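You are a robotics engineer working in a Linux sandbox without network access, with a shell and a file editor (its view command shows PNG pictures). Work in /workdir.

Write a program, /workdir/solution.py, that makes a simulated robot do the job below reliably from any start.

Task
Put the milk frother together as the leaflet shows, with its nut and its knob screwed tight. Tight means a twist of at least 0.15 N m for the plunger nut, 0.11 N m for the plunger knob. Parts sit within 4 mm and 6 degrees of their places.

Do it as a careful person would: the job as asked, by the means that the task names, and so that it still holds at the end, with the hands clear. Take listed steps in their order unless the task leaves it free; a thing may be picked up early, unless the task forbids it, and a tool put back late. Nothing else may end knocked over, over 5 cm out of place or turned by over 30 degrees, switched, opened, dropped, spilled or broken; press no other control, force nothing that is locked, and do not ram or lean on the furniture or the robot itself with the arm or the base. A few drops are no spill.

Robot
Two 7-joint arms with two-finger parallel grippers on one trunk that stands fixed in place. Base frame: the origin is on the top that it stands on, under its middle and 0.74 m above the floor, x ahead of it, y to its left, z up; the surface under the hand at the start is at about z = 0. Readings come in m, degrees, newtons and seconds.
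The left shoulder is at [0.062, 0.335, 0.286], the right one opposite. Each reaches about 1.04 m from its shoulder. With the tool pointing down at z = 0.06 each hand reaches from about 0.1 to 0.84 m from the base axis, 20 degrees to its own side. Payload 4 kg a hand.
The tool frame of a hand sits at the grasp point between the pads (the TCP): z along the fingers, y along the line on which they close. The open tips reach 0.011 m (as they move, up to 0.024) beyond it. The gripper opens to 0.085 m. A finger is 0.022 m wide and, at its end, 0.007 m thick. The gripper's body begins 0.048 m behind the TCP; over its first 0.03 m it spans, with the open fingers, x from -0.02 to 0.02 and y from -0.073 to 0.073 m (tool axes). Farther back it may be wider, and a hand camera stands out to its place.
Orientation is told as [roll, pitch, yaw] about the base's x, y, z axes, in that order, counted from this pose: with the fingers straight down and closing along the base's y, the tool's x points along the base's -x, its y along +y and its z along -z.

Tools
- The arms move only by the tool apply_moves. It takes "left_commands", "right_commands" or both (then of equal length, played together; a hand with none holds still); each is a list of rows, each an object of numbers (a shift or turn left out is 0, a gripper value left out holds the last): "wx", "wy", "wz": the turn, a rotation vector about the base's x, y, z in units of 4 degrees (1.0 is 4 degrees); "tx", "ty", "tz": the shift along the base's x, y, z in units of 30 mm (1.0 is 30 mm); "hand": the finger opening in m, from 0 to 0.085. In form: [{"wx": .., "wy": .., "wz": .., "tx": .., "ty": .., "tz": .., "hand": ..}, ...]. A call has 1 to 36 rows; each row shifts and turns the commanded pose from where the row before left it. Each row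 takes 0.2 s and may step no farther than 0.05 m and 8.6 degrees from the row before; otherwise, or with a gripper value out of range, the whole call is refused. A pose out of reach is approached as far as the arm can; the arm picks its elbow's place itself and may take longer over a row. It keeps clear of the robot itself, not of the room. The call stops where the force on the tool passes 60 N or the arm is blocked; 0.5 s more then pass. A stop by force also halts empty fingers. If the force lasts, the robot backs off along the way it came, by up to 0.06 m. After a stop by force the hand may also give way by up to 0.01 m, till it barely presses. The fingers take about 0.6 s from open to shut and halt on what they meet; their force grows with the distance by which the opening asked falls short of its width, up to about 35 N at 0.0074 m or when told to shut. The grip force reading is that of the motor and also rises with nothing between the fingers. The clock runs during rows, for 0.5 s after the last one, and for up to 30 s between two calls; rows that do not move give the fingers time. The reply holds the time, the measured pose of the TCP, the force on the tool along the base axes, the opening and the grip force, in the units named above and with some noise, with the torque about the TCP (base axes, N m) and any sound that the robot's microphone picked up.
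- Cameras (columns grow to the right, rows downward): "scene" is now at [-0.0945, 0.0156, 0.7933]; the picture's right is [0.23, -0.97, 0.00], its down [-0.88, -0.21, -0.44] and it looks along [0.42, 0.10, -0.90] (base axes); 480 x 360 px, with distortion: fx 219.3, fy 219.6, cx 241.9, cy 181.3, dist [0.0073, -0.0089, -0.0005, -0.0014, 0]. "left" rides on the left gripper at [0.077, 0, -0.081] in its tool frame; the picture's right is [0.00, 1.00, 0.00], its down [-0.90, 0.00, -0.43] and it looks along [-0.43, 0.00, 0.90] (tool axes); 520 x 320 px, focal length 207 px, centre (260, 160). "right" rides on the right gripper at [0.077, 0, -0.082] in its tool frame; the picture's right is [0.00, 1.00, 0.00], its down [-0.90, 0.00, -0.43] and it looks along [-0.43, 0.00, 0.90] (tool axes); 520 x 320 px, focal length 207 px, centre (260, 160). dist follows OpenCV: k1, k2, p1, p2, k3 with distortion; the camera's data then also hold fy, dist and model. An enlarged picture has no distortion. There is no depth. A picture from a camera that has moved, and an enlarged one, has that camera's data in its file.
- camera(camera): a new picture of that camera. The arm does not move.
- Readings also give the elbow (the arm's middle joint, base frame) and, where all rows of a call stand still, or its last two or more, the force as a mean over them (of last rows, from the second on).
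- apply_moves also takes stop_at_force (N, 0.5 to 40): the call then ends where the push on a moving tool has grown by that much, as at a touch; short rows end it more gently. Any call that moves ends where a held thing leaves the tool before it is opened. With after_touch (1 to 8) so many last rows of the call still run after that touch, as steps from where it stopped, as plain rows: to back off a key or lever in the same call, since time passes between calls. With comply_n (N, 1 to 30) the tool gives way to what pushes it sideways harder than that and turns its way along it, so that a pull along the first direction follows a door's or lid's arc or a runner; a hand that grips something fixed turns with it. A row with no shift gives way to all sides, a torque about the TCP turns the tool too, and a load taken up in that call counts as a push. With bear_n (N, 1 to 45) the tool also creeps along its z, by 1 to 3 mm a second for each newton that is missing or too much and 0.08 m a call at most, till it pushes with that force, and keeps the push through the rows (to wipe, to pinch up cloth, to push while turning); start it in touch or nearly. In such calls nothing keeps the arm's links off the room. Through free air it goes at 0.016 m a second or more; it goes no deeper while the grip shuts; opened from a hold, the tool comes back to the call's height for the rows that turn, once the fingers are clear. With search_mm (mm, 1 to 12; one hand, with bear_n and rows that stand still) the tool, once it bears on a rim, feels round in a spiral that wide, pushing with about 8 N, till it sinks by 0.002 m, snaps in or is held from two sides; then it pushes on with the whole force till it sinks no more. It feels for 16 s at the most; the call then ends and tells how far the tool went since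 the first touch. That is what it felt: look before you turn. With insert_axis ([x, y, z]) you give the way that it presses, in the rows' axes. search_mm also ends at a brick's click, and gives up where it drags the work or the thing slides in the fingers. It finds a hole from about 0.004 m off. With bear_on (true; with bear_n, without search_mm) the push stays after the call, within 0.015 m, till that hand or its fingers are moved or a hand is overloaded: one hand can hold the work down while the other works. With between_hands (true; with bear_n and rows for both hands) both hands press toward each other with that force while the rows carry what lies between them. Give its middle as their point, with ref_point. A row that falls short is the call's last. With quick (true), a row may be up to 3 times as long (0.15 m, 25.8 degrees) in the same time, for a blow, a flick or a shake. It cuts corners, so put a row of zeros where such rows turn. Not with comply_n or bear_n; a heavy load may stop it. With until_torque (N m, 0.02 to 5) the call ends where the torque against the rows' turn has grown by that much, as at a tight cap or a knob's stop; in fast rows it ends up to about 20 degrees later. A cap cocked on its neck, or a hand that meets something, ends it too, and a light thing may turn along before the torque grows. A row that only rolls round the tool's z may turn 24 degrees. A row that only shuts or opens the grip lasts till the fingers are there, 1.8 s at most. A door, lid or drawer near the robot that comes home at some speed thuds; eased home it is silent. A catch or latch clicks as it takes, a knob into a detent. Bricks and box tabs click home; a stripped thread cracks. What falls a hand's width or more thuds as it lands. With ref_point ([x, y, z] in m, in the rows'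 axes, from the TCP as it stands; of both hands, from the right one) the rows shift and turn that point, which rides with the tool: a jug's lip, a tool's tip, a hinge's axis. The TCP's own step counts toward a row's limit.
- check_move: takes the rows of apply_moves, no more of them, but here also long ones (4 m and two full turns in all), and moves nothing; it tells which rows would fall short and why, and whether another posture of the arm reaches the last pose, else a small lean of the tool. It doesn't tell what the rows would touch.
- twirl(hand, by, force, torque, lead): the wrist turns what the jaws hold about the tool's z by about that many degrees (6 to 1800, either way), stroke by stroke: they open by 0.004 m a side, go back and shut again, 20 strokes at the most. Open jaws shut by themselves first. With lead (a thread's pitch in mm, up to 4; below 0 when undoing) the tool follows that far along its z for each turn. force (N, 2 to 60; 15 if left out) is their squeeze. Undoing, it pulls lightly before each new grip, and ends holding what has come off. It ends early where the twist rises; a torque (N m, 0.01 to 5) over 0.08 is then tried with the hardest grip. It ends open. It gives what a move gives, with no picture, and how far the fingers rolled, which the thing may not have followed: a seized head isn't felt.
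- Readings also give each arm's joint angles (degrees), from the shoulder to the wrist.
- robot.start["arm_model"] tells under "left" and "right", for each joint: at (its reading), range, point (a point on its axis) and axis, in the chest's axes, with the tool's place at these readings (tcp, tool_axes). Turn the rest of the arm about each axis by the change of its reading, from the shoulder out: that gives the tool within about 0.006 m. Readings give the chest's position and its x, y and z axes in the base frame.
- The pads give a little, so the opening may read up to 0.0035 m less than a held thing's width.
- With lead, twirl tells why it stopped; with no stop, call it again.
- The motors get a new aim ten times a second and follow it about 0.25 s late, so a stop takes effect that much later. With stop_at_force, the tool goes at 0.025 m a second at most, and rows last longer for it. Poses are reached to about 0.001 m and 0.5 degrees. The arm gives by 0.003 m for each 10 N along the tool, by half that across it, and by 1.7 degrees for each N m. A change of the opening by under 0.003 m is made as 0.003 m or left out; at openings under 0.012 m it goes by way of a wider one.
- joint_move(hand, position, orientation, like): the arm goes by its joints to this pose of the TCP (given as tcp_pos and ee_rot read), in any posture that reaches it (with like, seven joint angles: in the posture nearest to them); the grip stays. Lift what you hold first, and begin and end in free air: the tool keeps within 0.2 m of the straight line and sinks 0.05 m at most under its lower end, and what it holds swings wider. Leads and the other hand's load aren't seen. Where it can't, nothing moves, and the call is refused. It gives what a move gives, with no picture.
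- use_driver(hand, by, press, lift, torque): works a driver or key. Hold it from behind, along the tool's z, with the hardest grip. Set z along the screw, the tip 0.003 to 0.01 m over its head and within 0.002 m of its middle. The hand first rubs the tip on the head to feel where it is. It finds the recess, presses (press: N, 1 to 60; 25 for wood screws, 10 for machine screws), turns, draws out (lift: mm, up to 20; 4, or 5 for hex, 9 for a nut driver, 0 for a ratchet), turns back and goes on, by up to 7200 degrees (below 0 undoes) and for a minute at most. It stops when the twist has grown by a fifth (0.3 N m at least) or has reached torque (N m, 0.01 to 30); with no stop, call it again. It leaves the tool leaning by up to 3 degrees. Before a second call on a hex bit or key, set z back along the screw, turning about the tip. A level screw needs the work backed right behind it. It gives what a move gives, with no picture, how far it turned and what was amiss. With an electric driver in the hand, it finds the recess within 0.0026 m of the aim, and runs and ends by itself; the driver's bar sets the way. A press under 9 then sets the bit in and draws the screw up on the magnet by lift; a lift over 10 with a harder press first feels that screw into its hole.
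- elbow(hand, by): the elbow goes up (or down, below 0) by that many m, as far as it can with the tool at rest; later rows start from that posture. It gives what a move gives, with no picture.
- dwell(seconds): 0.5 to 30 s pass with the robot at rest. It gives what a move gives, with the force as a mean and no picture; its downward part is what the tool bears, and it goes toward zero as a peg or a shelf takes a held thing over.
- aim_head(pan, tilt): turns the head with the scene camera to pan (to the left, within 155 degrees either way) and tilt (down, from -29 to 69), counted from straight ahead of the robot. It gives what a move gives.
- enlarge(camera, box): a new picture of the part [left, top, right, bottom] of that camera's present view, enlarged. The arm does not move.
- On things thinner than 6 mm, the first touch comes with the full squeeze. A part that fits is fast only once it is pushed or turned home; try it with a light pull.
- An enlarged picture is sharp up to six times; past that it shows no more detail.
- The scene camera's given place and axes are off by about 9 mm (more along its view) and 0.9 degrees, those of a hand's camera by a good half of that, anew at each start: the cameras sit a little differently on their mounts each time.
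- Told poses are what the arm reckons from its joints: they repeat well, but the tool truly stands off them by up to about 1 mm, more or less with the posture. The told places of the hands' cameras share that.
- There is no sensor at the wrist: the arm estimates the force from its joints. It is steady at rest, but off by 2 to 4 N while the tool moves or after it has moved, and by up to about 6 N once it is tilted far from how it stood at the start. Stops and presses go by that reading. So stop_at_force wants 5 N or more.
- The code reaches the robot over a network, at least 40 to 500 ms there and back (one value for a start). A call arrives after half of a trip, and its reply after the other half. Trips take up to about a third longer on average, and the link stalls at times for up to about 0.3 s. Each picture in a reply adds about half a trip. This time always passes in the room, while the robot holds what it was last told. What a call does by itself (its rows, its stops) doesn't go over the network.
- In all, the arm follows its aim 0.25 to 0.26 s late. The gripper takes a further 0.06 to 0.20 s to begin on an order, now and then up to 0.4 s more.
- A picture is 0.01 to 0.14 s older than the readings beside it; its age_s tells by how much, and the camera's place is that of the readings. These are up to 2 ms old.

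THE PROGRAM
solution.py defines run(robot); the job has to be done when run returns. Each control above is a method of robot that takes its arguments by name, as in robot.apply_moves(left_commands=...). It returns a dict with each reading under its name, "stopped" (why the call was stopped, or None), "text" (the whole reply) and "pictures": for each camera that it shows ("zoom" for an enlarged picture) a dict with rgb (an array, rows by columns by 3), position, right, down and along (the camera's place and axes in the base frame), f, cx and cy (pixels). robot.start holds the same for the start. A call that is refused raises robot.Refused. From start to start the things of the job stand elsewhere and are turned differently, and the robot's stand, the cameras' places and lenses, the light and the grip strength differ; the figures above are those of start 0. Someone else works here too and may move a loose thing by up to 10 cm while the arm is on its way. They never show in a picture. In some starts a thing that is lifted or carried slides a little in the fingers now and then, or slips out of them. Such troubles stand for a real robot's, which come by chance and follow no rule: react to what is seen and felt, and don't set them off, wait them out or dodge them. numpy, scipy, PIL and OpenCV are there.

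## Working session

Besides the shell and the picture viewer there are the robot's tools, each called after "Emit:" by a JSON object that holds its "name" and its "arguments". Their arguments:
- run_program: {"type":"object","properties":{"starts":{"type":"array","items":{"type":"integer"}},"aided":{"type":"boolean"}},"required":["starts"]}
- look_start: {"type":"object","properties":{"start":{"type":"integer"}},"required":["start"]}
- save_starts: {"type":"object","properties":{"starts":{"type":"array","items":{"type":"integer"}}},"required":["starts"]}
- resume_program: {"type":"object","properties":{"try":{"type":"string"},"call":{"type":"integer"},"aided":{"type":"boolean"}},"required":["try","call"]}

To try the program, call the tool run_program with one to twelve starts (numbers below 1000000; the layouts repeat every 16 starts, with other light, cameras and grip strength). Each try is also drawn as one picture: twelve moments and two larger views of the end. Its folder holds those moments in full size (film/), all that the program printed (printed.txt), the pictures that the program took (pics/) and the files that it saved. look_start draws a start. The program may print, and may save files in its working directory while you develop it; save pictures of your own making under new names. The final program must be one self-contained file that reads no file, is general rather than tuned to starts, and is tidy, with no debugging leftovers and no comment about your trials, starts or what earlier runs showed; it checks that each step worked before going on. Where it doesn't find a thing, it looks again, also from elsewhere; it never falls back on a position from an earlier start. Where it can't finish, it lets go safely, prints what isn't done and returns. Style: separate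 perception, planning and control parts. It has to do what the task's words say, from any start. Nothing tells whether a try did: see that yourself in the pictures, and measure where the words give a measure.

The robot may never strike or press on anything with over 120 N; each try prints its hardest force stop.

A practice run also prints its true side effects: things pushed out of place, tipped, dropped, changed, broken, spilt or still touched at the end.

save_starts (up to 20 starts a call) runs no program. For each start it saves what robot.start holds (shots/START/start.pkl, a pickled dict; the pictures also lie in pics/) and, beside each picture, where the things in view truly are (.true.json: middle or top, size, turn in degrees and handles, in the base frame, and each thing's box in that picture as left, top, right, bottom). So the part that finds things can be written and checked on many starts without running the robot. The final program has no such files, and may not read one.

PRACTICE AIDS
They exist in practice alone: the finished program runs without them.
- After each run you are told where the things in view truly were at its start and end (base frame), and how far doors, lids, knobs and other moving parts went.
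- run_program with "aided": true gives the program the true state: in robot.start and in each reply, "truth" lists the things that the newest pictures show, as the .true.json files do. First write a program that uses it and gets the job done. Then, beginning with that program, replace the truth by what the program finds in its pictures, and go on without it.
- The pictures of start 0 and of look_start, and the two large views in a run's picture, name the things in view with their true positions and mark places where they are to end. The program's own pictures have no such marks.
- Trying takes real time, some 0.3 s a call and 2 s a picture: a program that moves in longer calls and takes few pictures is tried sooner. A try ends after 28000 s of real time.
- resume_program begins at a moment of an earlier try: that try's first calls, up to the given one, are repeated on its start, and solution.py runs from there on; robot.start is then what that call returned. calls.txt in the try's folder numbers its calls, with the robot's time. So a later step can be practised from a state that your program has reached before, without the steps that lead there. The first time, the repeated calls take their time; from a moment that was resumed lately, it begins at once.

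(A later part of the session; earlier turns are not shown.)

```bash
cd /workdir; cat src/c1_find*; cat src/c4_places*
```

```text
# ======================================================================================
# Perception
# ======================================================================================

# Colours, as the logarithms of red over green and of blue over green.
HUES = {'grey': (0.04, -0.01), 'green': (-0.19, -0.20), 'wood': (0.25, -0.33),
        'red': (0.62, -0.03), 'yellow': (0.28, -0.85), 'blue': (-0.25, 0.36)}
CELL = 0.002                # of the maps that show the table from above


def hues(rgb):
    logs = np.log(rgb + 4)
    return logs[..., ::2] - logs[..., 1:2]


def off_colour(rgb):
    """How far the pixels are from being grey, green and wood, as most of any picture is."""
    return hues(cv2.blur(rgb, (5, 5))[::6, ::6]).reshape(-1, 1, 2) - np.float32(list(HUES.values())[:3])


def colour_cast(picture):
    """The cast of a camera, from a wide picture."""
    off = off_colour(np.asarray(picture['rgb'], np.float32))[::3]
    casts = np.mgrid[-0.4:0.41:0.02, -0.4:0.41:0.02].reshape(2, -1).T
    misses = cdist(casts, off.reshape(-1, 2)).reshape(len(casts), -1, 3).min(-1)
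    return casts[np.argmax(np.exp(-(misses / 0.06) ** 2 / 2).mean(1) - 0.3 * length(casts))]


def white_balanced(rgb, cast):
    """The picture without its own colour cast, which is near that of its camera."""
    off = off_colour(rgb)
    red, blue = np.median(off[np.arange(len(off)), length(off - cast).argmin(1)], 0)
    return rgb * np.exp(np.float32([-red, 0, -blue]))


def corrected(camera, errors, tcp):
    """A camera's true pose. The errors are its shift (mm) and turn on the hand, then the slant of the hand."""
    return turned(camera, errors[6:], tcp) @ pose(errors[:3] / 1000, rotation(errors[3:6]))


class View:
    """A picture with its camera."""

    def __init__(self, picture, errors=np.zeros(9), tcp=np.zeros(3), cast=np.zeros(2)):
        self.told, self.tcp = pose(picture['position'], axes(picture['along'], picture['right'])), tcp
        self.camera = corrected(self.told, errors, tcp)
        self.rgb = white_balanced(np.asarray(picture['rgb'], np.float32), cast)
        self.focal, self.centre = picture['f'], np.array([picture['cx'], picture['cy']])
        self.size = np.array(self.rgb.shape[1::-1])
        self.blurs = {}

    @property
    def eye(self):
        return origin(self.camera)

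    def project(self, points):
        local = (points - self.eye) @ self.camera[:3, :3]
        return self.centre + self.focal * local[..., :2] / np.maximum(local[..., 2:], 1e-3)

    def shows(self, points):
        pixels = self.project(points)
        return ((pixels > 1) & (pixels < self.size - 2)).all(-1)

    def sample(self, image, points, outside=cv2.BORDER_CONSTANT):
        """The values of an image of this view at points in space."""
        pixels = self.project(points).reshape(-1, 2).astype(np.float32)
        padded = np.resize(pixels, (len(pixels) // 1024 + 1, 1024, 2))
        values = cv2.remap(image, padded, None, cv2.INTER_LINEAR, borderMode=outside)
        return values.reshape(-1, *image.shape[2:])[:len(pixels)].reshape(points.shape[:-1] + image.shape[2:])

    def blurred(self, width):
        width = max(0.8, round(float(width) * 2) / 2)
        if width not in self.blurs:
            self.blurs[width] = cv2.GaussianBlur(self.rgb, (0, 0), width)
        return self.blurs[width]

    def slide(self, point, height):
        """The point at that height which is seen in the same place."""
        return self.eye + (point - self.eye) * ((height - self.eye[2]) / (point[..., 2] - self.eye[2]))[..., None]

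    @cached_property
    def kinds(self):
        """For each kind of surface, how much each pixel looks like it (0 to 1)."""
        logs = np.log(self.blurred(0.8) + 4)
        nearness = -np.sum((hues(self.blurred(0.8))[..., None, :] - np.float32(list(HUES.values()))) ** 2, -1) / 0.02
        shares = np.exp(nearness - nearness.max(-1, keepdims=True))
        kinds = dict(zip(HUES, np.moveaxis(shares / shares.sum(-1, keepdims=True), -1, 0).copy()))
        kinds['ground'] = kinds['green'] + kinds['wood']
        light = logs.max(-1)
        usual = np.average(light, weights=kinds['ground'] + 1e-6)
        kinds['black'] = kinds['grey'] * np.clip((usual - light - 0.05) / 0.3, 0, 1)
        lines = cv2.morphologyEx(logs.min(-1), cv2.MORPH_TOPHAT, np.ones((9, 9), np.uint8))
        kinds['gleam'] = cv2.dilate(np.clip(lines / 0.25, 0, 1), np.ones((2, 2), np.uint8))
        return {kind: np.float32(image) for kind, image in kinds.items()}


def table_grid(middle, half_width, frame=np.eye(3)):
    steps = np.arange(-half_width, half_width, CELL)
    return middle * FLAT + steps[:, None, None] * frame[:, 0] + steps[None, :, None] * frame[:, 1]


def ring_mean(image, radius):
    size = int(radius / CELL) + 2
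    rows, columns = np.mgrid[-size:size + 1, -size:size + 1]
    ring = np.clip(1 - np.abs(np.hypot(rows, columns) - radius / CELL), 0, None)
    return cv2.filter2D(image, -1, np.float32(ring / ring.sum()), borderType=cv2.BORDER_CONSTANT)


def line_mean(image, bearing, aside):
    ends = (np.outer((-0.06, 0.06), heading(bearing)) + aside * heading(bearing + 90))[:, 1::-1] / CELL
    line = cv2.line(np.zeros((71, 71), np.float32), *np.int32(np.round(35 + ends)).tolist(), 1)
    return cv2.filter2D(image, -1, line / line.sum(), borderType=cv2.BORDER_CONSTANT)


def roundness(view, centres, radius):
    """How well the picture shows the outline of a ball at each of these places."""
    sight = np.swapaxes(axes(centres - view.eye, view.camera[:3, 0]), -1, -2)
    outward, along = (heading(np.arange(start, start + 360, 18)) @ sight for start in (0, 90))
    outline, contrasts = centres[..., None, :] + radius * outward, []
    for way in (outward, along):
        before, after = (view.sample(view.blurred(0.8), outline + step * way, cv2.BORDER_REPLICATE)
                         for step in (-0.0013, 0.0013))
        contrasts.append(length(after - before) / (before.mean(-1) + 20))
    across, along = contrasts
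    return np.mean((across - along) / (across + along + 0.05), -1)


def sightings(view, part, grid):
    """Where on the table a part may be, as (score, the middle of the part), best first."""
    scores = np.ones(grid.shape[:2], np.float32)
    for kind, radius, height, wanted in part.rings:
        seen = view.sample(view.kinds[kind], grid + (height + BOARD_TOP / 2) * UP)
        share = np.clip(ring_mean(seen, radius), 0, 1)
        scores *= share if wanted else 1 - share
    middles = grid + (part.middle + BOARD_TOP / 2) * UP
    if part.name == KNOB:
        scores[scores < 0.4] = 0
        scores[scores > 0] *= roundness(view, middles[scores > 0], part.radius)
    smooth = cv2.GaussianBlur(scores, (0, 0), 1.5) if part.reversible else scores
    peaks = np.argwhere((smooth == cv2.dilate(smooth, np.ones((15, 15), np.uint8))) & (scores > 0.03))
    found = [(float(scores[row, column]), middles[row, column]) for row, column in peaks]
    return sorted(found, key=lambda sighting: -sighting[0])[:8]


class Board:
    """The green board: x along it, y towards the back of the table."""

    def __init__(self, view):
        grid = table_grid(np.array([0.35, 0.0, 0.0]), 0.7) + BOARD_TOP * UP
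        green = cv2.morphologyEx(np.uint8(view.sample(view.kinds['green'], grid) > 0.5),
                                 cv2.MORPH_OPEN, np.ones((9, 9), np.uint8))
        count, labels, stats, _ = cv2.connectedComponentsWithStats(cv2.dilate(green, np.ones((21, 21), np.uint8)))
        if count < 2:
            raise Trouble('the board is not in view')
        points = grid[(labels == 1 + stats[1:, cv2.CC_STAT_AREA].argmax()) & (green > 0)] * FLAT
        frames = rotation(np.arange(-180, 0, 0.5)[:, None] * UP)
        low, high = np.percentile(points[::5] @ frames, (0.3, 99.7), axis=1)
        spans = (high - low)[:, :2]
        best = np.argmin(spans.prod(-1) + (spans[:, 0] < spans[:, 1]))
        self.place = pose(frames[best] @ (low + high)[best] / 2, frames[best])
        self.half_size = spans[best] / 2
        if (spans[best] < 0.8 * BOARD_SIZE).any():
            raise Trouble('the board is not wholly in view')

    def outside(self, points):
        """Signed distance to the outline, positive beside the board."""
        return outside_box(np.abs((points - origin(self.place)) @ self.place[:3, :2]) - self.half_size)

    def edge_points(self, view):
        """Where the view shows green next to wood near the outline, in the board's frame, and which way is out."""
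        outward = heading([[0], [90], [180], [270]]) * np.ones((25, 1))
        spots = (outward + np.linspace(-0.9, 0.9, 25)[:, None] * np.cross(UP, outward)) * np.r_[self.half_size, 0]
        spots[..., 2] = BOARD_TOP * (dot(carry(np.linalg.inv(self.place), [view.eye]) - spots, outward) < 0)
        steps = np.arange(-0.04, 0.04, 0.001)
        lines = carry(self.place, spots[..., None, :] + steps[:, None] * outward[..., None, :])
        green, wood = (uniform_filter1d(view.sample(view.kinds[kind], lines), 9) for kind in ('green', 'wood'))
        edges = green[..., :-8] * wood[..., 8:]
        seen = edges.max(-1) > 0.5
        seen &= seen.sum(1, keepdims=True) > 5
        return (spots + steps[edges.argmax(-1) + 4, None] * outward)[seen], outward[seen]

    def refine(self, view):
        """Shift, turn and size the outline to what a calibrated camera shows of it."""
        points, outward = self.edge_points(view)

        def changed(values):
            return pose(np.r_[0.02 * values[:2], 0], rotation(values[2] * UP)), self.half_size + 0.004 * values[3:]

        def misses(values):
            place, half_size = changed(values)
            return dot((points - origin(place)) @ place[:3, :3], outward) - np.abs(outward[:, :2]) @ half_size

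        values = robust_fit(lambda values: np.r_[misses(values) / 0.002, values], np.zeros(5))
        place, self.half_size = changed(values)
        self.place = self.place @ place


class Backdrop:
    """Where the free table ends behind the board: at the leaflet's foot, or else at the wall."""

    HALF_WIDTH = 0.6

    def __init__(self, view, board):
        self.board = board
        grid = table_grid(origin(board.place), self.HALF_WIDTH, board.place[:3, :3])
        covered = cv2.medianBlur(np.uint8(view.sample(1 - view.kinds['ground'], grid) > 0.5), 25)
        self.bare = grid[::5, ::5][((covered == 0) & view.shows(grid))[::5, ::5]]
        covered = cv2.morphologyEx(covered, cv2.MORPH_OPEN, np.ones((55, 21), np.uint8))
        behind = np.arange(covered.shape[1]) * CELL - self.HALF_WIDTH
        feet = np.where(covered & (behind > board.half_size[1]), behind, self.HALF_WIDTH).min(1)
        self.feet = cv2.erode(feet[None], np.ones((1, 41), np.uint8))[0]

    def depth(self, points):
        """How far points are behind that line."""
        local = (points[..., :3] - origin(self.board.place)) @ self.board.place[:3, :2]
        return local[..., 1] - np.interp((local[..., 0] + self.HALF_WIDTH) / CELL,
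                                         np.arange(len(self.feet)), self.feet)


def lying_place(view, name, middle, place):
    """How a part lies that is seen there and was thought to be at that place, and how sure that is."""
    part = PARTS[name]
    for _ in range(2):
        guesses = np.r_[ways_to_lie(name, view, middle), [place]]
        places, scores = fit([view], part, guesses, np.diag([0.003, 0.003, 0.002]), 12)
        scores = scores - 0.03 * (angle(places[:, :3, 2], UP) > 3) * (part.radius < 0.02)
        place = places[np.argmax(scores)]
        middle = carry(place, [part.middle * UP])[0]
    if part.reversible and place[2, 2] < 0:
        place = turned(place, 180 * place[:3, 0], middle)
    if angle(place[:3, 2], UP) < 2.5:
        ground = BOARD_TOP * (origin(place)[2] > BOARD_TOP / 2)
        if abs(origin(place)[2] - ground) < 0.004:
            place = upright(view.slide(middle, ground + part.middle) - part.middle * UP)
    return place, scores.max()


def ways_to_topple(view, grid):
    """The ways in which the plunger may lie on its side, if a straight grey line crosses the bare ground."""
    grid, bearings = grid + 0.025 * UP, np.arange(0, 180, 2)
    grey, ground = (view.sample(view.kinds[kind], grid) for kind in ('grey', 'ground'))
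    scores = np.array([line_mean(grey, bearing, 0) * line_mean(ground, bearing, -0.009)
                       * line_mean(ground, bearing, 0.009) for bearing in bearings])
    index, row, column = np.unravel_index(scores.argmax(), scores.shape)
    ways, wheel_at, under_wheel, under_tip = (values.ravel() for values in np.meshgrid(
        (0, 180), np.arange(-0.105, -0.045, 0.004), (0, BOARD_TOP), (0, BOARD_TOP)))
    ways = heading(bearings[index] + ways)
    wheels = view.slide(grid[row, column] + wheel_at[:, None] * ways, under_wheel + 0.032)
    tips = view.slide(grid[row, column] + (wheel_at[:, None] + ROD_LENGTH) * ways, under_tip + 0.003)
    return pose(wheels, axes(tips - wheels, UP))[view.shows(wheels) & (scores.max() > 0.6)]


def ways_near(place):
    """The ways in which the plunger may lie on its side close to that place."""
    swung = turned(place, np.outer((-6, 0, 6), UP), carry(place, [TOPPLED.middle * UP])[0])
    return shifted(swung[:, None], table_grid(0 * UP, 0.025)[::3, ::3].reshape(-1, 3)).reshape(-1, 4, 4)


def behind_fingers(tool, opening, eye):
    """A test of which points the fingers hide from the eye."""
    def hidden(points):
        local = (points - origin(tool)) @ tool[:3, :3]
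        way = unit((eye - points) @ tool[:3, :3])
        x, y, z = np.moveaxis(local[..., None, :] + np.arange(0, 0.06, 0.003)[:, None] * way[..., None, :], -1, 0)
        half_width = np.where(z > -0.012, PAD_HALF_WIDTH + 0.0015, 0.022)
        return ((np.abs(x) < half_width) & (np.abs(y) > opening / 2 - 0.0008) & (z < FINGERTIP + 0.001)).any(-1)
    return hidden


def held_place(view, part, place, tool, opening):
    """Where a held part is that may have slid or swung between the pads, and how sure that is."""
    x, y, z = tool[:3, :3].T
    down = unit(y * y[2] - UP)
    sunk = np.outer(np.arange(0, 2 * part.reach + 0.002, 0.002), down)
    slid = np.array([across * x + along * z for across in (0, -0.004, 0.004) for along in (0, -0.003, 0.004)])
    hidden, found = behind_fingers(tool, opening, view.eye), []
    for slides, sideways, swings, tilt, doubt in ((sunk, 0.0003, [0], 0.2, 0), (slid, 0.002, [0], 0.2, 0.04),
                                                  (slid, 0.002, [0, -3, 3, -8, 8, -16, 16, -30, 30], 6, 0.07)):
        swung = turned(place, np.outer(swings, y), carry(place, [part.grip * UP])[0])
        guesses = shifted(swung[:, None], slides).reshape(-1, 4, 4)
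        play = np.c_[sideways * np.cross(y, down), 0.002 * y, 0.002 * down]
        places, scores = fit([view], part, guesses, play, tilt, 0.0025, hidden)
        found.append((places[np.argmax(scores)], scores.max() - doubt))
    return max(found, key=lambda result: result[1])


def colour_round_rod(view, middle):
    """The colour that is seen close round the rod at that place in the jug, where all colours are pale."""
    ring = view.sample(view.blurred(0.8), middle + 0.0065 * heading(np.arange(0, 360, 15)))
    hue = HUES['grey'] + 2.5 * (np.median(hues(ring), 0) - HUES['grey'])
    return min(('black', 'red', 'yellow', 'blue'), key=lambda colour: length(hue - HUES.get(colour, HUES['grey'])))


def mesh_bearing(view, middle):
    """The direction, up to quarter turns, in which the wires of the level fine sieve run."""
    steps = np.arange(-96, 96) * 0.0003
    offsets = steps[:, None, None] * heading(0) + steps[None, :, None] * heading(90)
    mesh = view.sample(view.rgb, middle + offsets).mean(-1)
    mesh = (mesh - cv2.GaussianBlur(mesh, (0, 0), 4)) * (np.abs(length(offsets) - 0.021) < 0.007)
    waves = np.fft.fftfreq(512, 0.0003)
    waves = waves[:, None] + 1j * waves[None, :]
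    power = np.abs(np.fft.fft2(mesh, (512, 512))) ** 4 * (np.abs(np.abs(waves) * MESH_PITCH - 1) < 0.15)
    return np.degrees(np.angle(np.sum(power * waves ** 4))) / 4


def standing_place(views, part, foot, across, along, hidden=None):
    """Where an upright part is that may be so far from `foot` across and along its axis, and how sure that is."""
    sideways, upward = (np.arange(-spread, spread + 1e-6, 0.002) for spread in (across, along))
    guesses = upright(foot + np.array([(x, y, z) for x in sideways for y in sideways for z in upward]))
    play = np.diag(np.clip((across, across, along), 0.0001, 0.002))
    places, scores = fit(views, part, guesses, play, 0.3, 0.0015, hidden)
    return origin(places[np.argmax(scores)]), scores.max()
```

```bash
cd /workdir; cat src/g_job*; cat src/b_parts*
```

```text
# ======================================================================================
# The job
# ======================================================================================

PITCH = 0.001               # of both threads
# Where a hole is felt for, from where it is seen.
NUDGES = np.r_[np.zeros((2, 3)), 0.0012 * heading([0, 180, 90, 270]), 0.0022 * heading([45, 225, 135, 315])]
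PASSING_ON = 40.0           # the cost of standing a part on the board for the other hand
PRESS = 23.0                # on the wheel, so that it holds about 0.2 N m before it slips round
WEDGE_HEIGHT = 0.0375       # of the TCP over the knob's underside, with the fingertips on its shoulder
KNOB_TWIST = 0.1            # the least that the wrist reads of the twist of a tight knob at rest (N m)


class Job:
    def __init__(self, robot):
        self.rig = Rig(robot)
        self.scene, self.planner, self.lookout = self.rig.scene, self.rig.planner, Lookout(self.rig)
        self.arm = self.held = self.grasp = None       # the arm, the part free in its hand, its pose there

    def steps(self):
        """What is to be done, in the leaflet's order."""
        yield 'find the parts', self.find_parts
        yield 'put the plunger into the jug', lambda: self.fit(PLUNGER, self.into_jug)
        for name in (COARSE, SPACER, FINE, NUT):
            yield f'put the {name} on the rod', lambda name=name: self.fit(name, self.onto_rod)
        yield 'screw the nut tight', self.screw_nut
        yield 'put the plunger back into the jug', lambda: self.fit(LOADED, self.into_jug)
        yield 'put the lid on', lambda: self.fit(LID, self.onto_rod)
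        yield 'screw the knob on tight', self.screw_knob

    def find_parts(self):
        for arm in self.rig.arms.values():
            arm.go(shifted(arm.pose, (0.36 - origin(arm.pose)[2]) * UP))
        self.lookout.survey()
        for side in SIDES:
            if side not in self.lookout.sides:
                self.lookout.calibrate(side)

    # ---------------------------------------------------------------- Taking and putting down

    def best_pick(self, name, sides):
        """The plan for one of these hands, unless the other one had better bring the part onto the board."""
        place = self.scene.things[name]
        plan = self.planner.pick(sides, name, place)
        if plan is None or (plan.cost > PASSING_ON and self.scene.board.outside(origin(place)) > 0):
            best = self.planner.pick(SIDES, name, place)
            if plan is None or best.cost + PASSING_ON < plan.cost:
                return best
        return plan

    def approach(self, name, sides):
        """Bring a hand to where it is ready to take a loose part; return it with its plan."""
        for detours in range(8):
            place = self.lookout.whereabouts(name)
            plan = self.best_pick(name, sides)
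            if plan is None:
                arm = self.lookout.visit(origin(place), TRAVEL_HEIGHT)
                if arm is None:
                    self.lookout.doubt(name)
                elif name in self.scene.things:
                    self.lookout.inspect(arm, name)
                continue
            arm = self.rig.begin(plan, f'reach the {name}')
            arm.grip(PARTS[name].as_it_lies(place).width + FINGER_ROOM)
            self.lookout.glance(arm.camera, origin(place), 0.3)
            if name not in self.scene.things or length(origin(self.scene.things[name]) - origin(place)) > 0.025:
                continue
            arm.go(plan.stations[1])
            if self.lookout.inspect(arm, name):
                plan = self.planner.pick([arm.side], name, self.scene.things[name], near=arm.pose)
                if plan is not None and plan.cost < (self.best_pick(name, sides) or plan).cost + 3 + 6 * detours:
                    foreseen = arm.chain.follow(route(*plan.stations[:2]), plan.joints)[0][-1]
                    if np.abs(foreseen - arm.joints)[[2, 4, 6]].max() < 45 + 15 * detours:
                        return arm, plan
            arm.go(raised(arm.pose))
        raise Trouble(f'no way was found to take the {name}')

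    def take(self, arm, name, place, stations):
        """Shut the hand on a part and lift it."""
        part = PARTS[name].as_it_lies(place)
        above, ready, tool = stations
        if abs(arm.opening - part.width - FINGER_ROOM) > 0.005:
            arm.grip(part.width + FINGER_ROOM)
        arm.settle(ready, backed(tool, 0.015))
        reached = arm.reach(tool)
        if reached:
            arm.grip(SHUT)
        if not (reached and arm.holds(part)):
            self.planner.failed_grasps.append(tool)
            raise Trouble(f'the hand missed the {name}' if reached else f'something is in the way to the {name}')
        self.arm, self.held, self.grasp = arm, part, np.linalg.inv(arm.pose) @ place
        self.lookout.forget(name)
        arm.go(ready, above, step=0.015)
        self.check_grasp()

    def check_grasp(self):
        self.grasp = self.lookout.see_grasp(self.arm, self.held, self.grasp)
        if self.held.reversible and self.grasp[2, 2] > 0:
            self.grasp = turned(self.grasp, 180 * self.grasp[:3, 0], carry(self.grasp, [self.held.middle * UP])[0])

    def well_held(self):
        """Whether the part is held the way to fit it, and not merely by its end."""
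        deep = carry(self.grasp, [self.held.grip * UP])[0, 2] < FINGERTIP + 0.004
        return self.held is PARTS[self.held.name] and deep and angle(self.grasp[:3, 2], -UP) <= self.held.lean

    def pick(self, name, sides):
        """Take a loose part in one of these hands. If it lies badly for that, it is first stood on the board."""
        for _ in range(6):
            if self.held is None:
                arm, plan = self.approach(name, sides)
                self.take(arm, name, self.scene.things[name], plan.stations)
            if self.well_held() and self.arm.side in sides:
                return self.arm
            self.set_down()
        raise Trouble(f'the {name} could not be taken straight')

    def set_down(self, *wished):
        """Stand the held part on the board, at the spot wished for if it can be."""
        arm, part = self.arm, self.held
        choices = [spot[None] for spot in wished] + [self.planner.free_spots(0.18)[:12:2], self.planner.free_spots(0.3)]
        plans = (self.planner.set_down(arm.side, part, self.grasp, spots) for spots in choices)
        plan = next(filter(None, plans), None)
        self.rig.begin(plan, f'put the {part.name} down')
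        tool = plan.stations[1]
        arm.go(shifted(tool, 0.04 * UP))
        arm.lower(tool)
        spot = origin(tool @ self.grasp) * FLAT
        self.lookout.know(part.name, upright(spot + self.scene.ground(spot) * UP))
        self.held = None
        arm.withdraw()

    # ---------------------------------------------------------------- Fitting

    def fit(self, name, put):
        """Take a part, unless it is in its place already, put it there and see that it is there."""
        if name in self.lookout.leads or self.held is not None:
            arm = self.pick(name, self.planner.fitters(PARTS[name]) or SIDES)
            put(arm)
            self.held = None
            if angle(arm.pose[:3, 2], -UP) > 12 or not self.lookout.in_place(arm, name):
                self.lookout.lose(name)
        if name in self.lookout.leads:
            raise Trouble(f'the {name} is not in its place')

    def go_to_jug(self, part):
        """Go to where the camera sees past a held part to the jug; return that pose."""
        for _ in range(4):
            self.rig.begin(self.planner.fitting(self.arm.side, part, self.grasp), f'fit the {part.name}')
            if part.name == KNOB:
                tip = origin(self.scene.things[PLUNGER]) + ROD_LENGTH * UP
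                self.arm.wind_to(-WRIST_END)
                self.arm.go(aimed(self.arm.pose, tip, ROD_IN_VIEW))
            if self.lookout.see_jug(self.arm):
                return self.arm.pose
        raise Trouble('the jug does not stay in its place')

    def tool_for(self, foot):
        """The tool pose, turned as little as may be, that has the held part upright at that place."""
        self.check_grasp()
        if not self.well_held():
            raise Trouble(f'the {self.held.name} has moved in the fingers')
        return pose(foot, axes(UP, (self.arm.pose @ self.grasp)[:3, 0])) @ np.linalg.inv(self.grasp)

    def into_jug(self, arm):
        for nudge in NUDGES:
            self.go_to_jug(self.held)
            floor = origin(self.scene.things[JUG]) + JUG_FLOOR * UP
            tool = self.tool_for(floor + nudge)
            arm.settle(shifted(tool, (RIM_HEIGHT + 0.03) * UP), shifted(tool, RIM_HEIGHT * UP))
            arm.lower(tool)
            if origin(arm.pose)[2] < origin(tool)[2] + 0.015:
                arm.release()
                arm.go(raised(arm.pose), aimed(tool, floor + ROD_LENGTH * UP, ROD_IN_VIEW))
                return
            arm.go(raised(arm.pose, self.held.name))
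        raise Trouble(f'the {self.held.name} does not go down into the jug')

    def start_on_rod(self, arm):
        """Set the held part's bore over the rod's tip; return the pose from which the rod was seen."""
        outlook = self.go_to_jug(self.held)
        for nudge in NUDGES:
            tip = self.lookout.see_rod_in_jug(arm) + ROD_LENGTH * UP
            tool = self.tool_for(tip + nudge)
            arm.settle(shifted(tool, 0.02 * UP), shifted(tool, 0.003 * UP))
            arm.touch(shifted(tool, -0.009 * UP))
            if origin(arm.pose)[2] < origin(tool)[2] - 0.003:
                return outlook
            arm.go(shifted(tool, 0.02 * UP), outlook)
        raise Trouble(f'the {self.held.name} does not go onto the rod')

    def onto_rod(self, arm):
        """Take a part down the rod and through the middle of the jug's mouth, and let it slide to its seat."""
        outlook = self.start_on_rod(arm)
        start = arm.pose
        mouth = shifted(start, origin(self.scene.things[JUG]) + (RIM_HEIGHT + 0.006) * UP - origin(start @ self.grasp))
        arm.touch(mouth, 0.005)
        for nudge in NUDGES:
            arm.touch(shifted(mouth, nudge), 0.005)
            arm.touch(shifted(mouth, nudge - 0.023 * UP), 0.002)
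            if origin(arm.pose)[2] < origin(mouth)[2] - 0.0105:
                arm.release()
                arm.go(shifted(start, 0.03 * UP), outlook)
                return
        raise Trouble(f'the {self.held.name} does not go into the jug')

    # ---------------------------------------------------------------- The nut

    def out_of_jug(self, side):
        for _ in range(4):
            plan = self.planner.pick([side], LOADED, self.scene.things[PLUNGER])
            arm = self.rig.begin(plan, 'reach the rod')
            arm.grip(PARTS[LOADED].width + FINGER_ROOM)
            if self.lookout.see_jug(arm):
                before = origin(self.scene.things[PLUNGER])
                foot = self.lookout.see_rod_in_jug(arm)
                self.take(arm, LOADED, upright(foot), shifted(plan.stations, foot - before))
                return
        raise Trouble('the jug does not stay in its place')

    def hands_to_plunger(self):
        """Stand the plunger where both hands get at it; return the hand above it and the other hand's plan."""
        for _ in range(4):
            if self.held is not None:
                self.set_down()
            out = LOADED in self.lookout.leads
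            pair = self.planner.two_hands(origin(self.lookout.whereabouts(LOADED))) if out else None
            if pair is None:
                side, spot = self.planner.workplace(self.scene.things[LOADED if out else PLUNGER])
                if out:
                    self.pick(LOADED, [side])
                else:
                    self.out_of_jug(side)
                self.set_down(spot)
                continue
            before = origin(self.scene.things[LOADED])
            self.rig.begin(pair[1], 'reach the nut')
            top = self.rig.start(self.planner.twirl(pair[0].side, before, past=True), 'reach the rod')
            self.lookout.glance(top.camera, before, 0.3)
            if LOADED in self.scene.things and self.lookout.inspect(top, LOADED):
                shift = origin(self.scene.things[LOADED]) - before
                if length(shift) < 0.008:
                    return top, replace(pair[1], stations=shifted(pair[1].stations, shift))
        raise Trouble('the plunger could not be stood where both hands get at it')

    def screw_nut(self):
        """One hand holds the nut while the other turns the rod up through it; then the nut is turned tight."""
        top, wrench = self.hands_to_plunger()
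        side = self.rig.arms[wrench.side]
        _, ready, at_nut = wrench.stations[:3]
        foot = origin(self.scene.things[LOADED])
        side.grip(PARTS[NUT].width + FINGER_ROOM)
        side.go(ready)
        nut = self.lookout.see_from_side(side, NUT, foot + (SEATS[NUT] + NUT_THREAD / 2) * UP, 0.004, 0.004)
        side.settle(shifted(at_nut, nut - foot - (SEATS[NUT] + NUT_THREAD) * UP))
        self.grip_nut(side)
        self.run_nut_down(top, side, foot)
        self.turn_nut_tight(top, side, foot)
        top.withdraw()
        side.go(ready, wrench.stations[0])

    def grip_nut(self, arm):
        arm.grip(SHUT)
        if not arm.holds(PARTS[NUT]):
            raise Trouble('the hand missed the nut')

    def run_nut_down(self, top, side, foot):
        """The sieves rise with each stroke until they meet the nut."""
        top.grip(0.016)
        top.wind_to(WRIST_END)
        foot = self.lookout.see_rod(top, foot)
        tool = pose(foot + (ROD_LENGTH - 0.004) * UP, axes(-UP, top.pose[:3, 0]))
        top.settle(backed(tool, 0.04), tool)
        fine, idle = foot + SEATS[FINE] * UP, 0
        for _ in range(14):
            top.grip(SHUT)
            top.spin(2 * WRIST_END, PITCH * 2 * WRIST_END / 360)
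            top.grip(0.016)
            before, fine = fine, self.lookout.see_from_side(side, FINE, fine, 0.002, 0.002)
            idle = idle + 1 if fine[2] - before[2] < PITCH / 3 else 0
            if idle >= 2 and self.lookout.nut_gap(side, fine) < 0.0015:
                return
            top.wind_to(WRIST_END)
        raise Trouble('the nut does not run down its thread')

    def turn_nut_tight(self, top, side, foot):
        """The rod is pressed down so that the wheel holds on the board. The nut is tight when it turns that along."""
        top.go(backed(top.pose, 0.045))
        top.grip(SHUT)
        side.touch(shifted(side.pose, -(NUT_THREAD + 0.002) * UP), 0.001)
        side.grip(PARTS[NUT].width + 0.01)
        foot = self.lookout.see_rod(top, foot)
        top.settle(shifted(pose(foot, top.pose[:3, :3]), (ROD_LENGTH + FINGERTIP + 0.002) * UP))
        start, slipped = side.pose, 0.0
        with top.pressing(PRESS, top.upthrust()):
            bearing = self.lookout.see_mesh(top, foot)
            for _ in range(10):
                self.grip_nut(side)
                arc = turned(side.pose, np.linspace(0, -WRENCH_TURN, 7)[:, None] * UP, foot)
                side.move(rows_along(arc))
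                side.grip(PARTS[NUT].width + 0.01)
                side.settle(*arc[::-3], start)
                before, bearing = bearing, self.lookout.see_mesh(top, foot)
                slipped += (before - bearing + 45) % 90 - 45
                if slipped > 45:
                    break
        if slipped < 20:
            raise Trouble('the nut does not get tight')

    # ---------------------------------------------------------------- The knob

    def start_knob(self, arm):
        outlook = self.start_on_rod(arm)
        self.held = None
        self.turn_knob(arm)
        arm.go(raised(arm.pose), outlook)

    def turn_knob(self, arm):
        """One stroke. A light push keeps the plunger from turning along."""
        arm.grip(SHUT)
        arm.sink(0.002)
        arm.wind_to(WRIST_END, -PITCH * 2 * WRIST_END / 360)
        arm.release()

    def turn_knob_tight(self, arm, knob):
        """The fingertips press on the knob's shoulder, so that the wheel holds in the jug; tell whether it is tight."""
        arm.settle(pose(knob + WEDGE_HEIGHT * UP, axes(-UP, arm.pose[:3, 0])))
        unloaded = arm.upthrust()
        arm.grip(SHUT)
        with arm.pressing(PRESS, unloaded):
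            arm.spin(-45, step=5)
            twist, gripped = arm.twist(), arm.holds(PARTS[KNOB])
            arm.grip(PARTS[KNOB].width + 0.012)
        return gripped and twist - arm.twist() > KNOB_TWIST

    def screw_knob(self):
        """The knob sinks with each stroke until it is on its seat."""
        self.fit(KNOB, self.start_knob)
        arm, part = self.arm, PARTS[KNOB]
        self.go_to_jug(part)
        arm.grip(part.width + 0.012)
        knob, heights = self.lookout.see_knob(arm), []
        while knob is not None and len(heights) < 16:
            heights.append(knob[2] - origin(self.scene.things[PLUNGER])[2] - SEATS[KNOB])
            if len(heights) < 4 or heights[-3] - heights[-1] > 0.7 * PITCH or heights[-1] > 0.002:
                tool = pose(knob + (part.grip - part.reach + FINGERTIP) * UP, axes(-UP, arm.pose[:3, 0]))
                arm.settle(backed(tool, 0.035 * (len(heights) == 1)), tool)
                self.turn_knob(arm)
            elif self.turn_knob_tight(arm, knob):
                arm.withdraw()
                return
            knob = self.lookout.see_knob_round(arm, knob)
        arm.withdraw()
        self.lookout.lose(KNOB)
        raise Trouble('the knob does not get tight')

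    # ---------------------------------------------------------------- Trouble

    def let_go(self):
        """Put down what is held, take both hands out of the way and see where the jug stands."""
        if self.held is not None and self.arm.holds(self.held):
            with reported():
                self.arm.go(raised(self.arm.pose, self.held.name))
                self.set_down()
        for arm in sorted(self.rig.arms.values(), key=lambda arm: -origin(arm.pose)[2]):
            with reported():
                arm.withdraw()
        if self.held is not None and not self.arm.holds(self.held):
            self.lookout.lose(self.held.name)
            self.held = None
        with reported():
            self.rig.retire()

    def attempt(self, task, step):
        for _ in range(8):
            with reported(f'Trying to {task}: '):
                step()
                return True
            self.let_go()
        return False


@contextmanager
def reported(preface=''):
    try:
        yield
    except Trouble as trouble:
        print(f'{preface}{trouble}')


def run(robot):
    job = Job(robot)
    steps = list(job.steps())
    while steps and job.attempt(*steps[0]):
        del steps[0]
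    print('Not done: ' + '; '.join(task for task, _ in steps) if steps else 'The frother is put together.')
# The parts. Each has its own frame: the origin in the middle of its underside, z along its bore.

JUG, PLUNGER, COARSE, SPACER = 'jug', 'plunger', 'coarse sieve', 'spacer'
FINE, NUT, LID, KNOB = 'fine sieve', 'nut', 'lid', 'knob'
LOADED = 'plunger with its sieves'


@dataclass(frozen=True)
class Part:
    name: str
    drums: tuple            # cylinders that hold it: radius, bottom, top
    rings: tuple            # what tells it from afar: kind of surface, radius, height, whether it is there
    middle: float           # the height at which those rings place it
    plain: float            # the score from which those rings leave no doubt
    profile: tuple          # its outline from the bottom up: radius, height
    marks: tuple            # circles on its faces: radius, height, which way the face looks
    grip: float = 0.0       # height of the middle of the stretch that the pads take
    reach: float = 0.0      # how far the fingertips may go below that
    width: float = 0.0      # its width there
    disc: float = 0.0       # top of the disc that the fingertips stay above
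    lean: float = 4.0       # how far the hand may lean from its axis to fit it, or to right it
    tilts: tuple = ()       # at which it may come to rest, other than upright
    drops: tuple = (0, 10, 20, 30)      # tilts at which it may be put down
    slant: float = 66.0     # how far from the vertical the hand may be to put it down
    fallen: dict = None     # what differs for taking it when it has fallen over
    reversible: bool = False

    @property
    def radius(self):
        return max(drum[0] for drum in self.drums)

    @property
    def colour(self):
        return self.rings[0][0]

    def as_it_lies(self, place):
        return replace(self, **self.fallen) if self.fallen and angle(place[:3, 2], UP) > 45 else self


def sieve(name, colour):
    """One that lies on its hub is taken across its rim, turned on edge and let fall the right way up."""
    return Part(name, drums=((0.034, 0, 0.004), (0.010, 0.004, 0.011)),
                rings=((colour, 0.031, 0.004, True), (colour, 0.006, 0.010, True), (colour, 0.042, 0, False)),
                middle=0.004, plain=0.55,
                profile=((0.0338, 0), (0.0338, 0.0034), (0.0098, 0.0034), (0.0098, 0.0107)),
                marks=((0.0288, 0.0034, 1), (0.0032, 0.011, 1), (0.0288, 0, -1), (0.0098, 0, -1), (0.0032, 0, -1)),
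                grip=0.0075, reach=0.0025, width=0.020, disc=0.004, lean=37, tilts=(14, 166, 180),
                fallen=dict(grip=0.002, width=0.0676, disc=0, lean=127, drops=(55, 60, 65, 70, 180)))


def collar(name, colour, radius, height, chamfer, reach):
    return Part(name, drums=((radius, 0, height),),
                rings=((colour, 0.6 * radius, height / 2, True), ('ground', radius + 0.009, height / 2, True)),
                middle=height / 2, plain=0.75,
                profile=((radius - chamfer, 0), (radius, chamfer), (radius, height - chamfer),
                         (radius - chamfer, height)),
                marks=((0.0033, 0, -1), (0.0033, height, 1)),
                grip=height / 2, reach=reach, width=2 * radius, lean=37, tilts=(20, 40, 65, 90), reversible=True)


PARTS = {part.name: part for part in (
    Part(JUG, drums=((0.039, 0, 0.105),),
         rings=(('grey', 0.018, 0.105, True), ('grey', 0.033, 0.105, True), ('gleam', 0.0385, 0.105, True),
                ('gleam', 0.032, 0.105, False), ('ground', 0.046, 0.105, True)),
         middle=0.105, plain=0.28, profile=(), marks=()),
    Part(PLUNGER, drums=((0.033, 0, 0.004), (0.003, 0.004, 0.150)),
         rings=(('grey', 0.031, 0.004, True), ('gleam', 0.031, 0.004, True), ('grey', 0.004, 0.004, True),
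                ('ground', 0.022, 0.004, True), ('ground', 0.039, 0.004, True)),
         middle=0.004, plain=0.35, profile=((0.0327, 0), (0.0327, 0.003)), marks=((0.02885, 0.003, 1),),
         grip=0.136, reach=0.014, width=0.006, lean=25,
         fallen=dict(grip=0.09, reach=0.006, lean=95, slant=106, drops=(0, 10, 20, 101))),
    Part(LOADED, drums=((0.034, 0, 0.030), (0.013, 0.030, 0.057), (0.003, 0.057, 0.150)),
         rings=(('blue', 0.031, 0.029, True), ('blue', 0.042, 0.029, False), ('blue', 0.006, 0.029, False)),
         middle=0.029, plain=0.55, profile=((0.0338, 0.026), (0.0338, 0.0294)), marks=((0.0288, 0.0294, 1),),
         grip=0.136, reach=0.014, width=0.006, lean=12),
    sieve(COARSE, 'red'),
    collar(SPACER, 'yellow', 0.009, 0.011, chamfer=0.0006, reach=0.0035),
    sieve(FINE, 'blue'),
    collar(NUT, 'black', 0.0128, 0.014, chamfer=0.001, reach=0.0045),
    Part(LID, drums=((0.036, 0, 0.008), (0.041, 0.008, 0.011), (0.012, 0.011, 0.027)),
         rings=(('black', 0.012, 0.011, True), ('black', 0.024, 0.011, True), ('black', 0.034, 0.011, True),
                ('gleam', 0.042, 0.011, False), ('ground', 0.048, 0.011, True)),
         middle=0.011, plain=0.65, profile=((0.041, 0.008), (0.041, 0.0108), (0.0117, 0.0145), (0.0117, 0.0265)),
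         marks=((0.0038, 0.027, 1),), grip=0.021, reach=0.0055, width=0.024, disc=0.0145, lean=37, tilts=(14,)),
    Part(KNOB, drums=((0.015, 0, 0.026),), rings=(('wood', 0.004, 0.011, True), ('wood', 0.010, 0.011, True)),
         middle=0.012, plain=0.48,
         profile=((0.009, 0), (0.0135, 0.0048), (0.015, 0.012), (0.0135, 0.020), (0.0085, 0.0248), (0.0005, 0.026)),
         marks=((0.0033, 0, -1),), grip=0.012, reach=0.008, width=0.030, tilts=(47, 78, 101, 136, 172),
         drops=(0, 10, 20, 30, 60, 90)))}
ROD_END = replace(PARTS[PLUNGER], middle=0.150, profile=((0.003, 0.138), (0.003, 0.148), (0.002, 0.150)), marks=())
TOPPLED = replace(PARTS[PLUNGER], middle=0.075, profile=PARTS[PLUNGER].profile + ((0.003, 0.003), (0.003, 0.150)))
JUG_TOP = replace(PARTS[JUG], rings=tuple(('ground', radius, 0.105, radius > 0.04) for radius in (0.02, 0.034, 0.047)))
ROD_LENGTH = 0.150
SEATS = {COARSE: 0.004, SPACER: 0.015, FINE: 0.026, NUT: 0.037, LID: 0.093, KNOB: 0.139}     # up the plunger
NUT_THREAD = 0.006          # how far above its seat the nut meets its thread
MESH_PITCH = 0.0019         # of the fine sieve
BOARD_SIZE = np.array([0.46, 0.21])
BOARD_TOP = 0.010
JUG_FLOOR = 0.004
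RIM_HEIGHT = 0.105
LID_RISE = 0.0025           # of the lid's edge over the rim
HANDLE = (0.056, 0.022, 0.015, 0.100)       # distance from the jug's axis, radius, bottom, top
```

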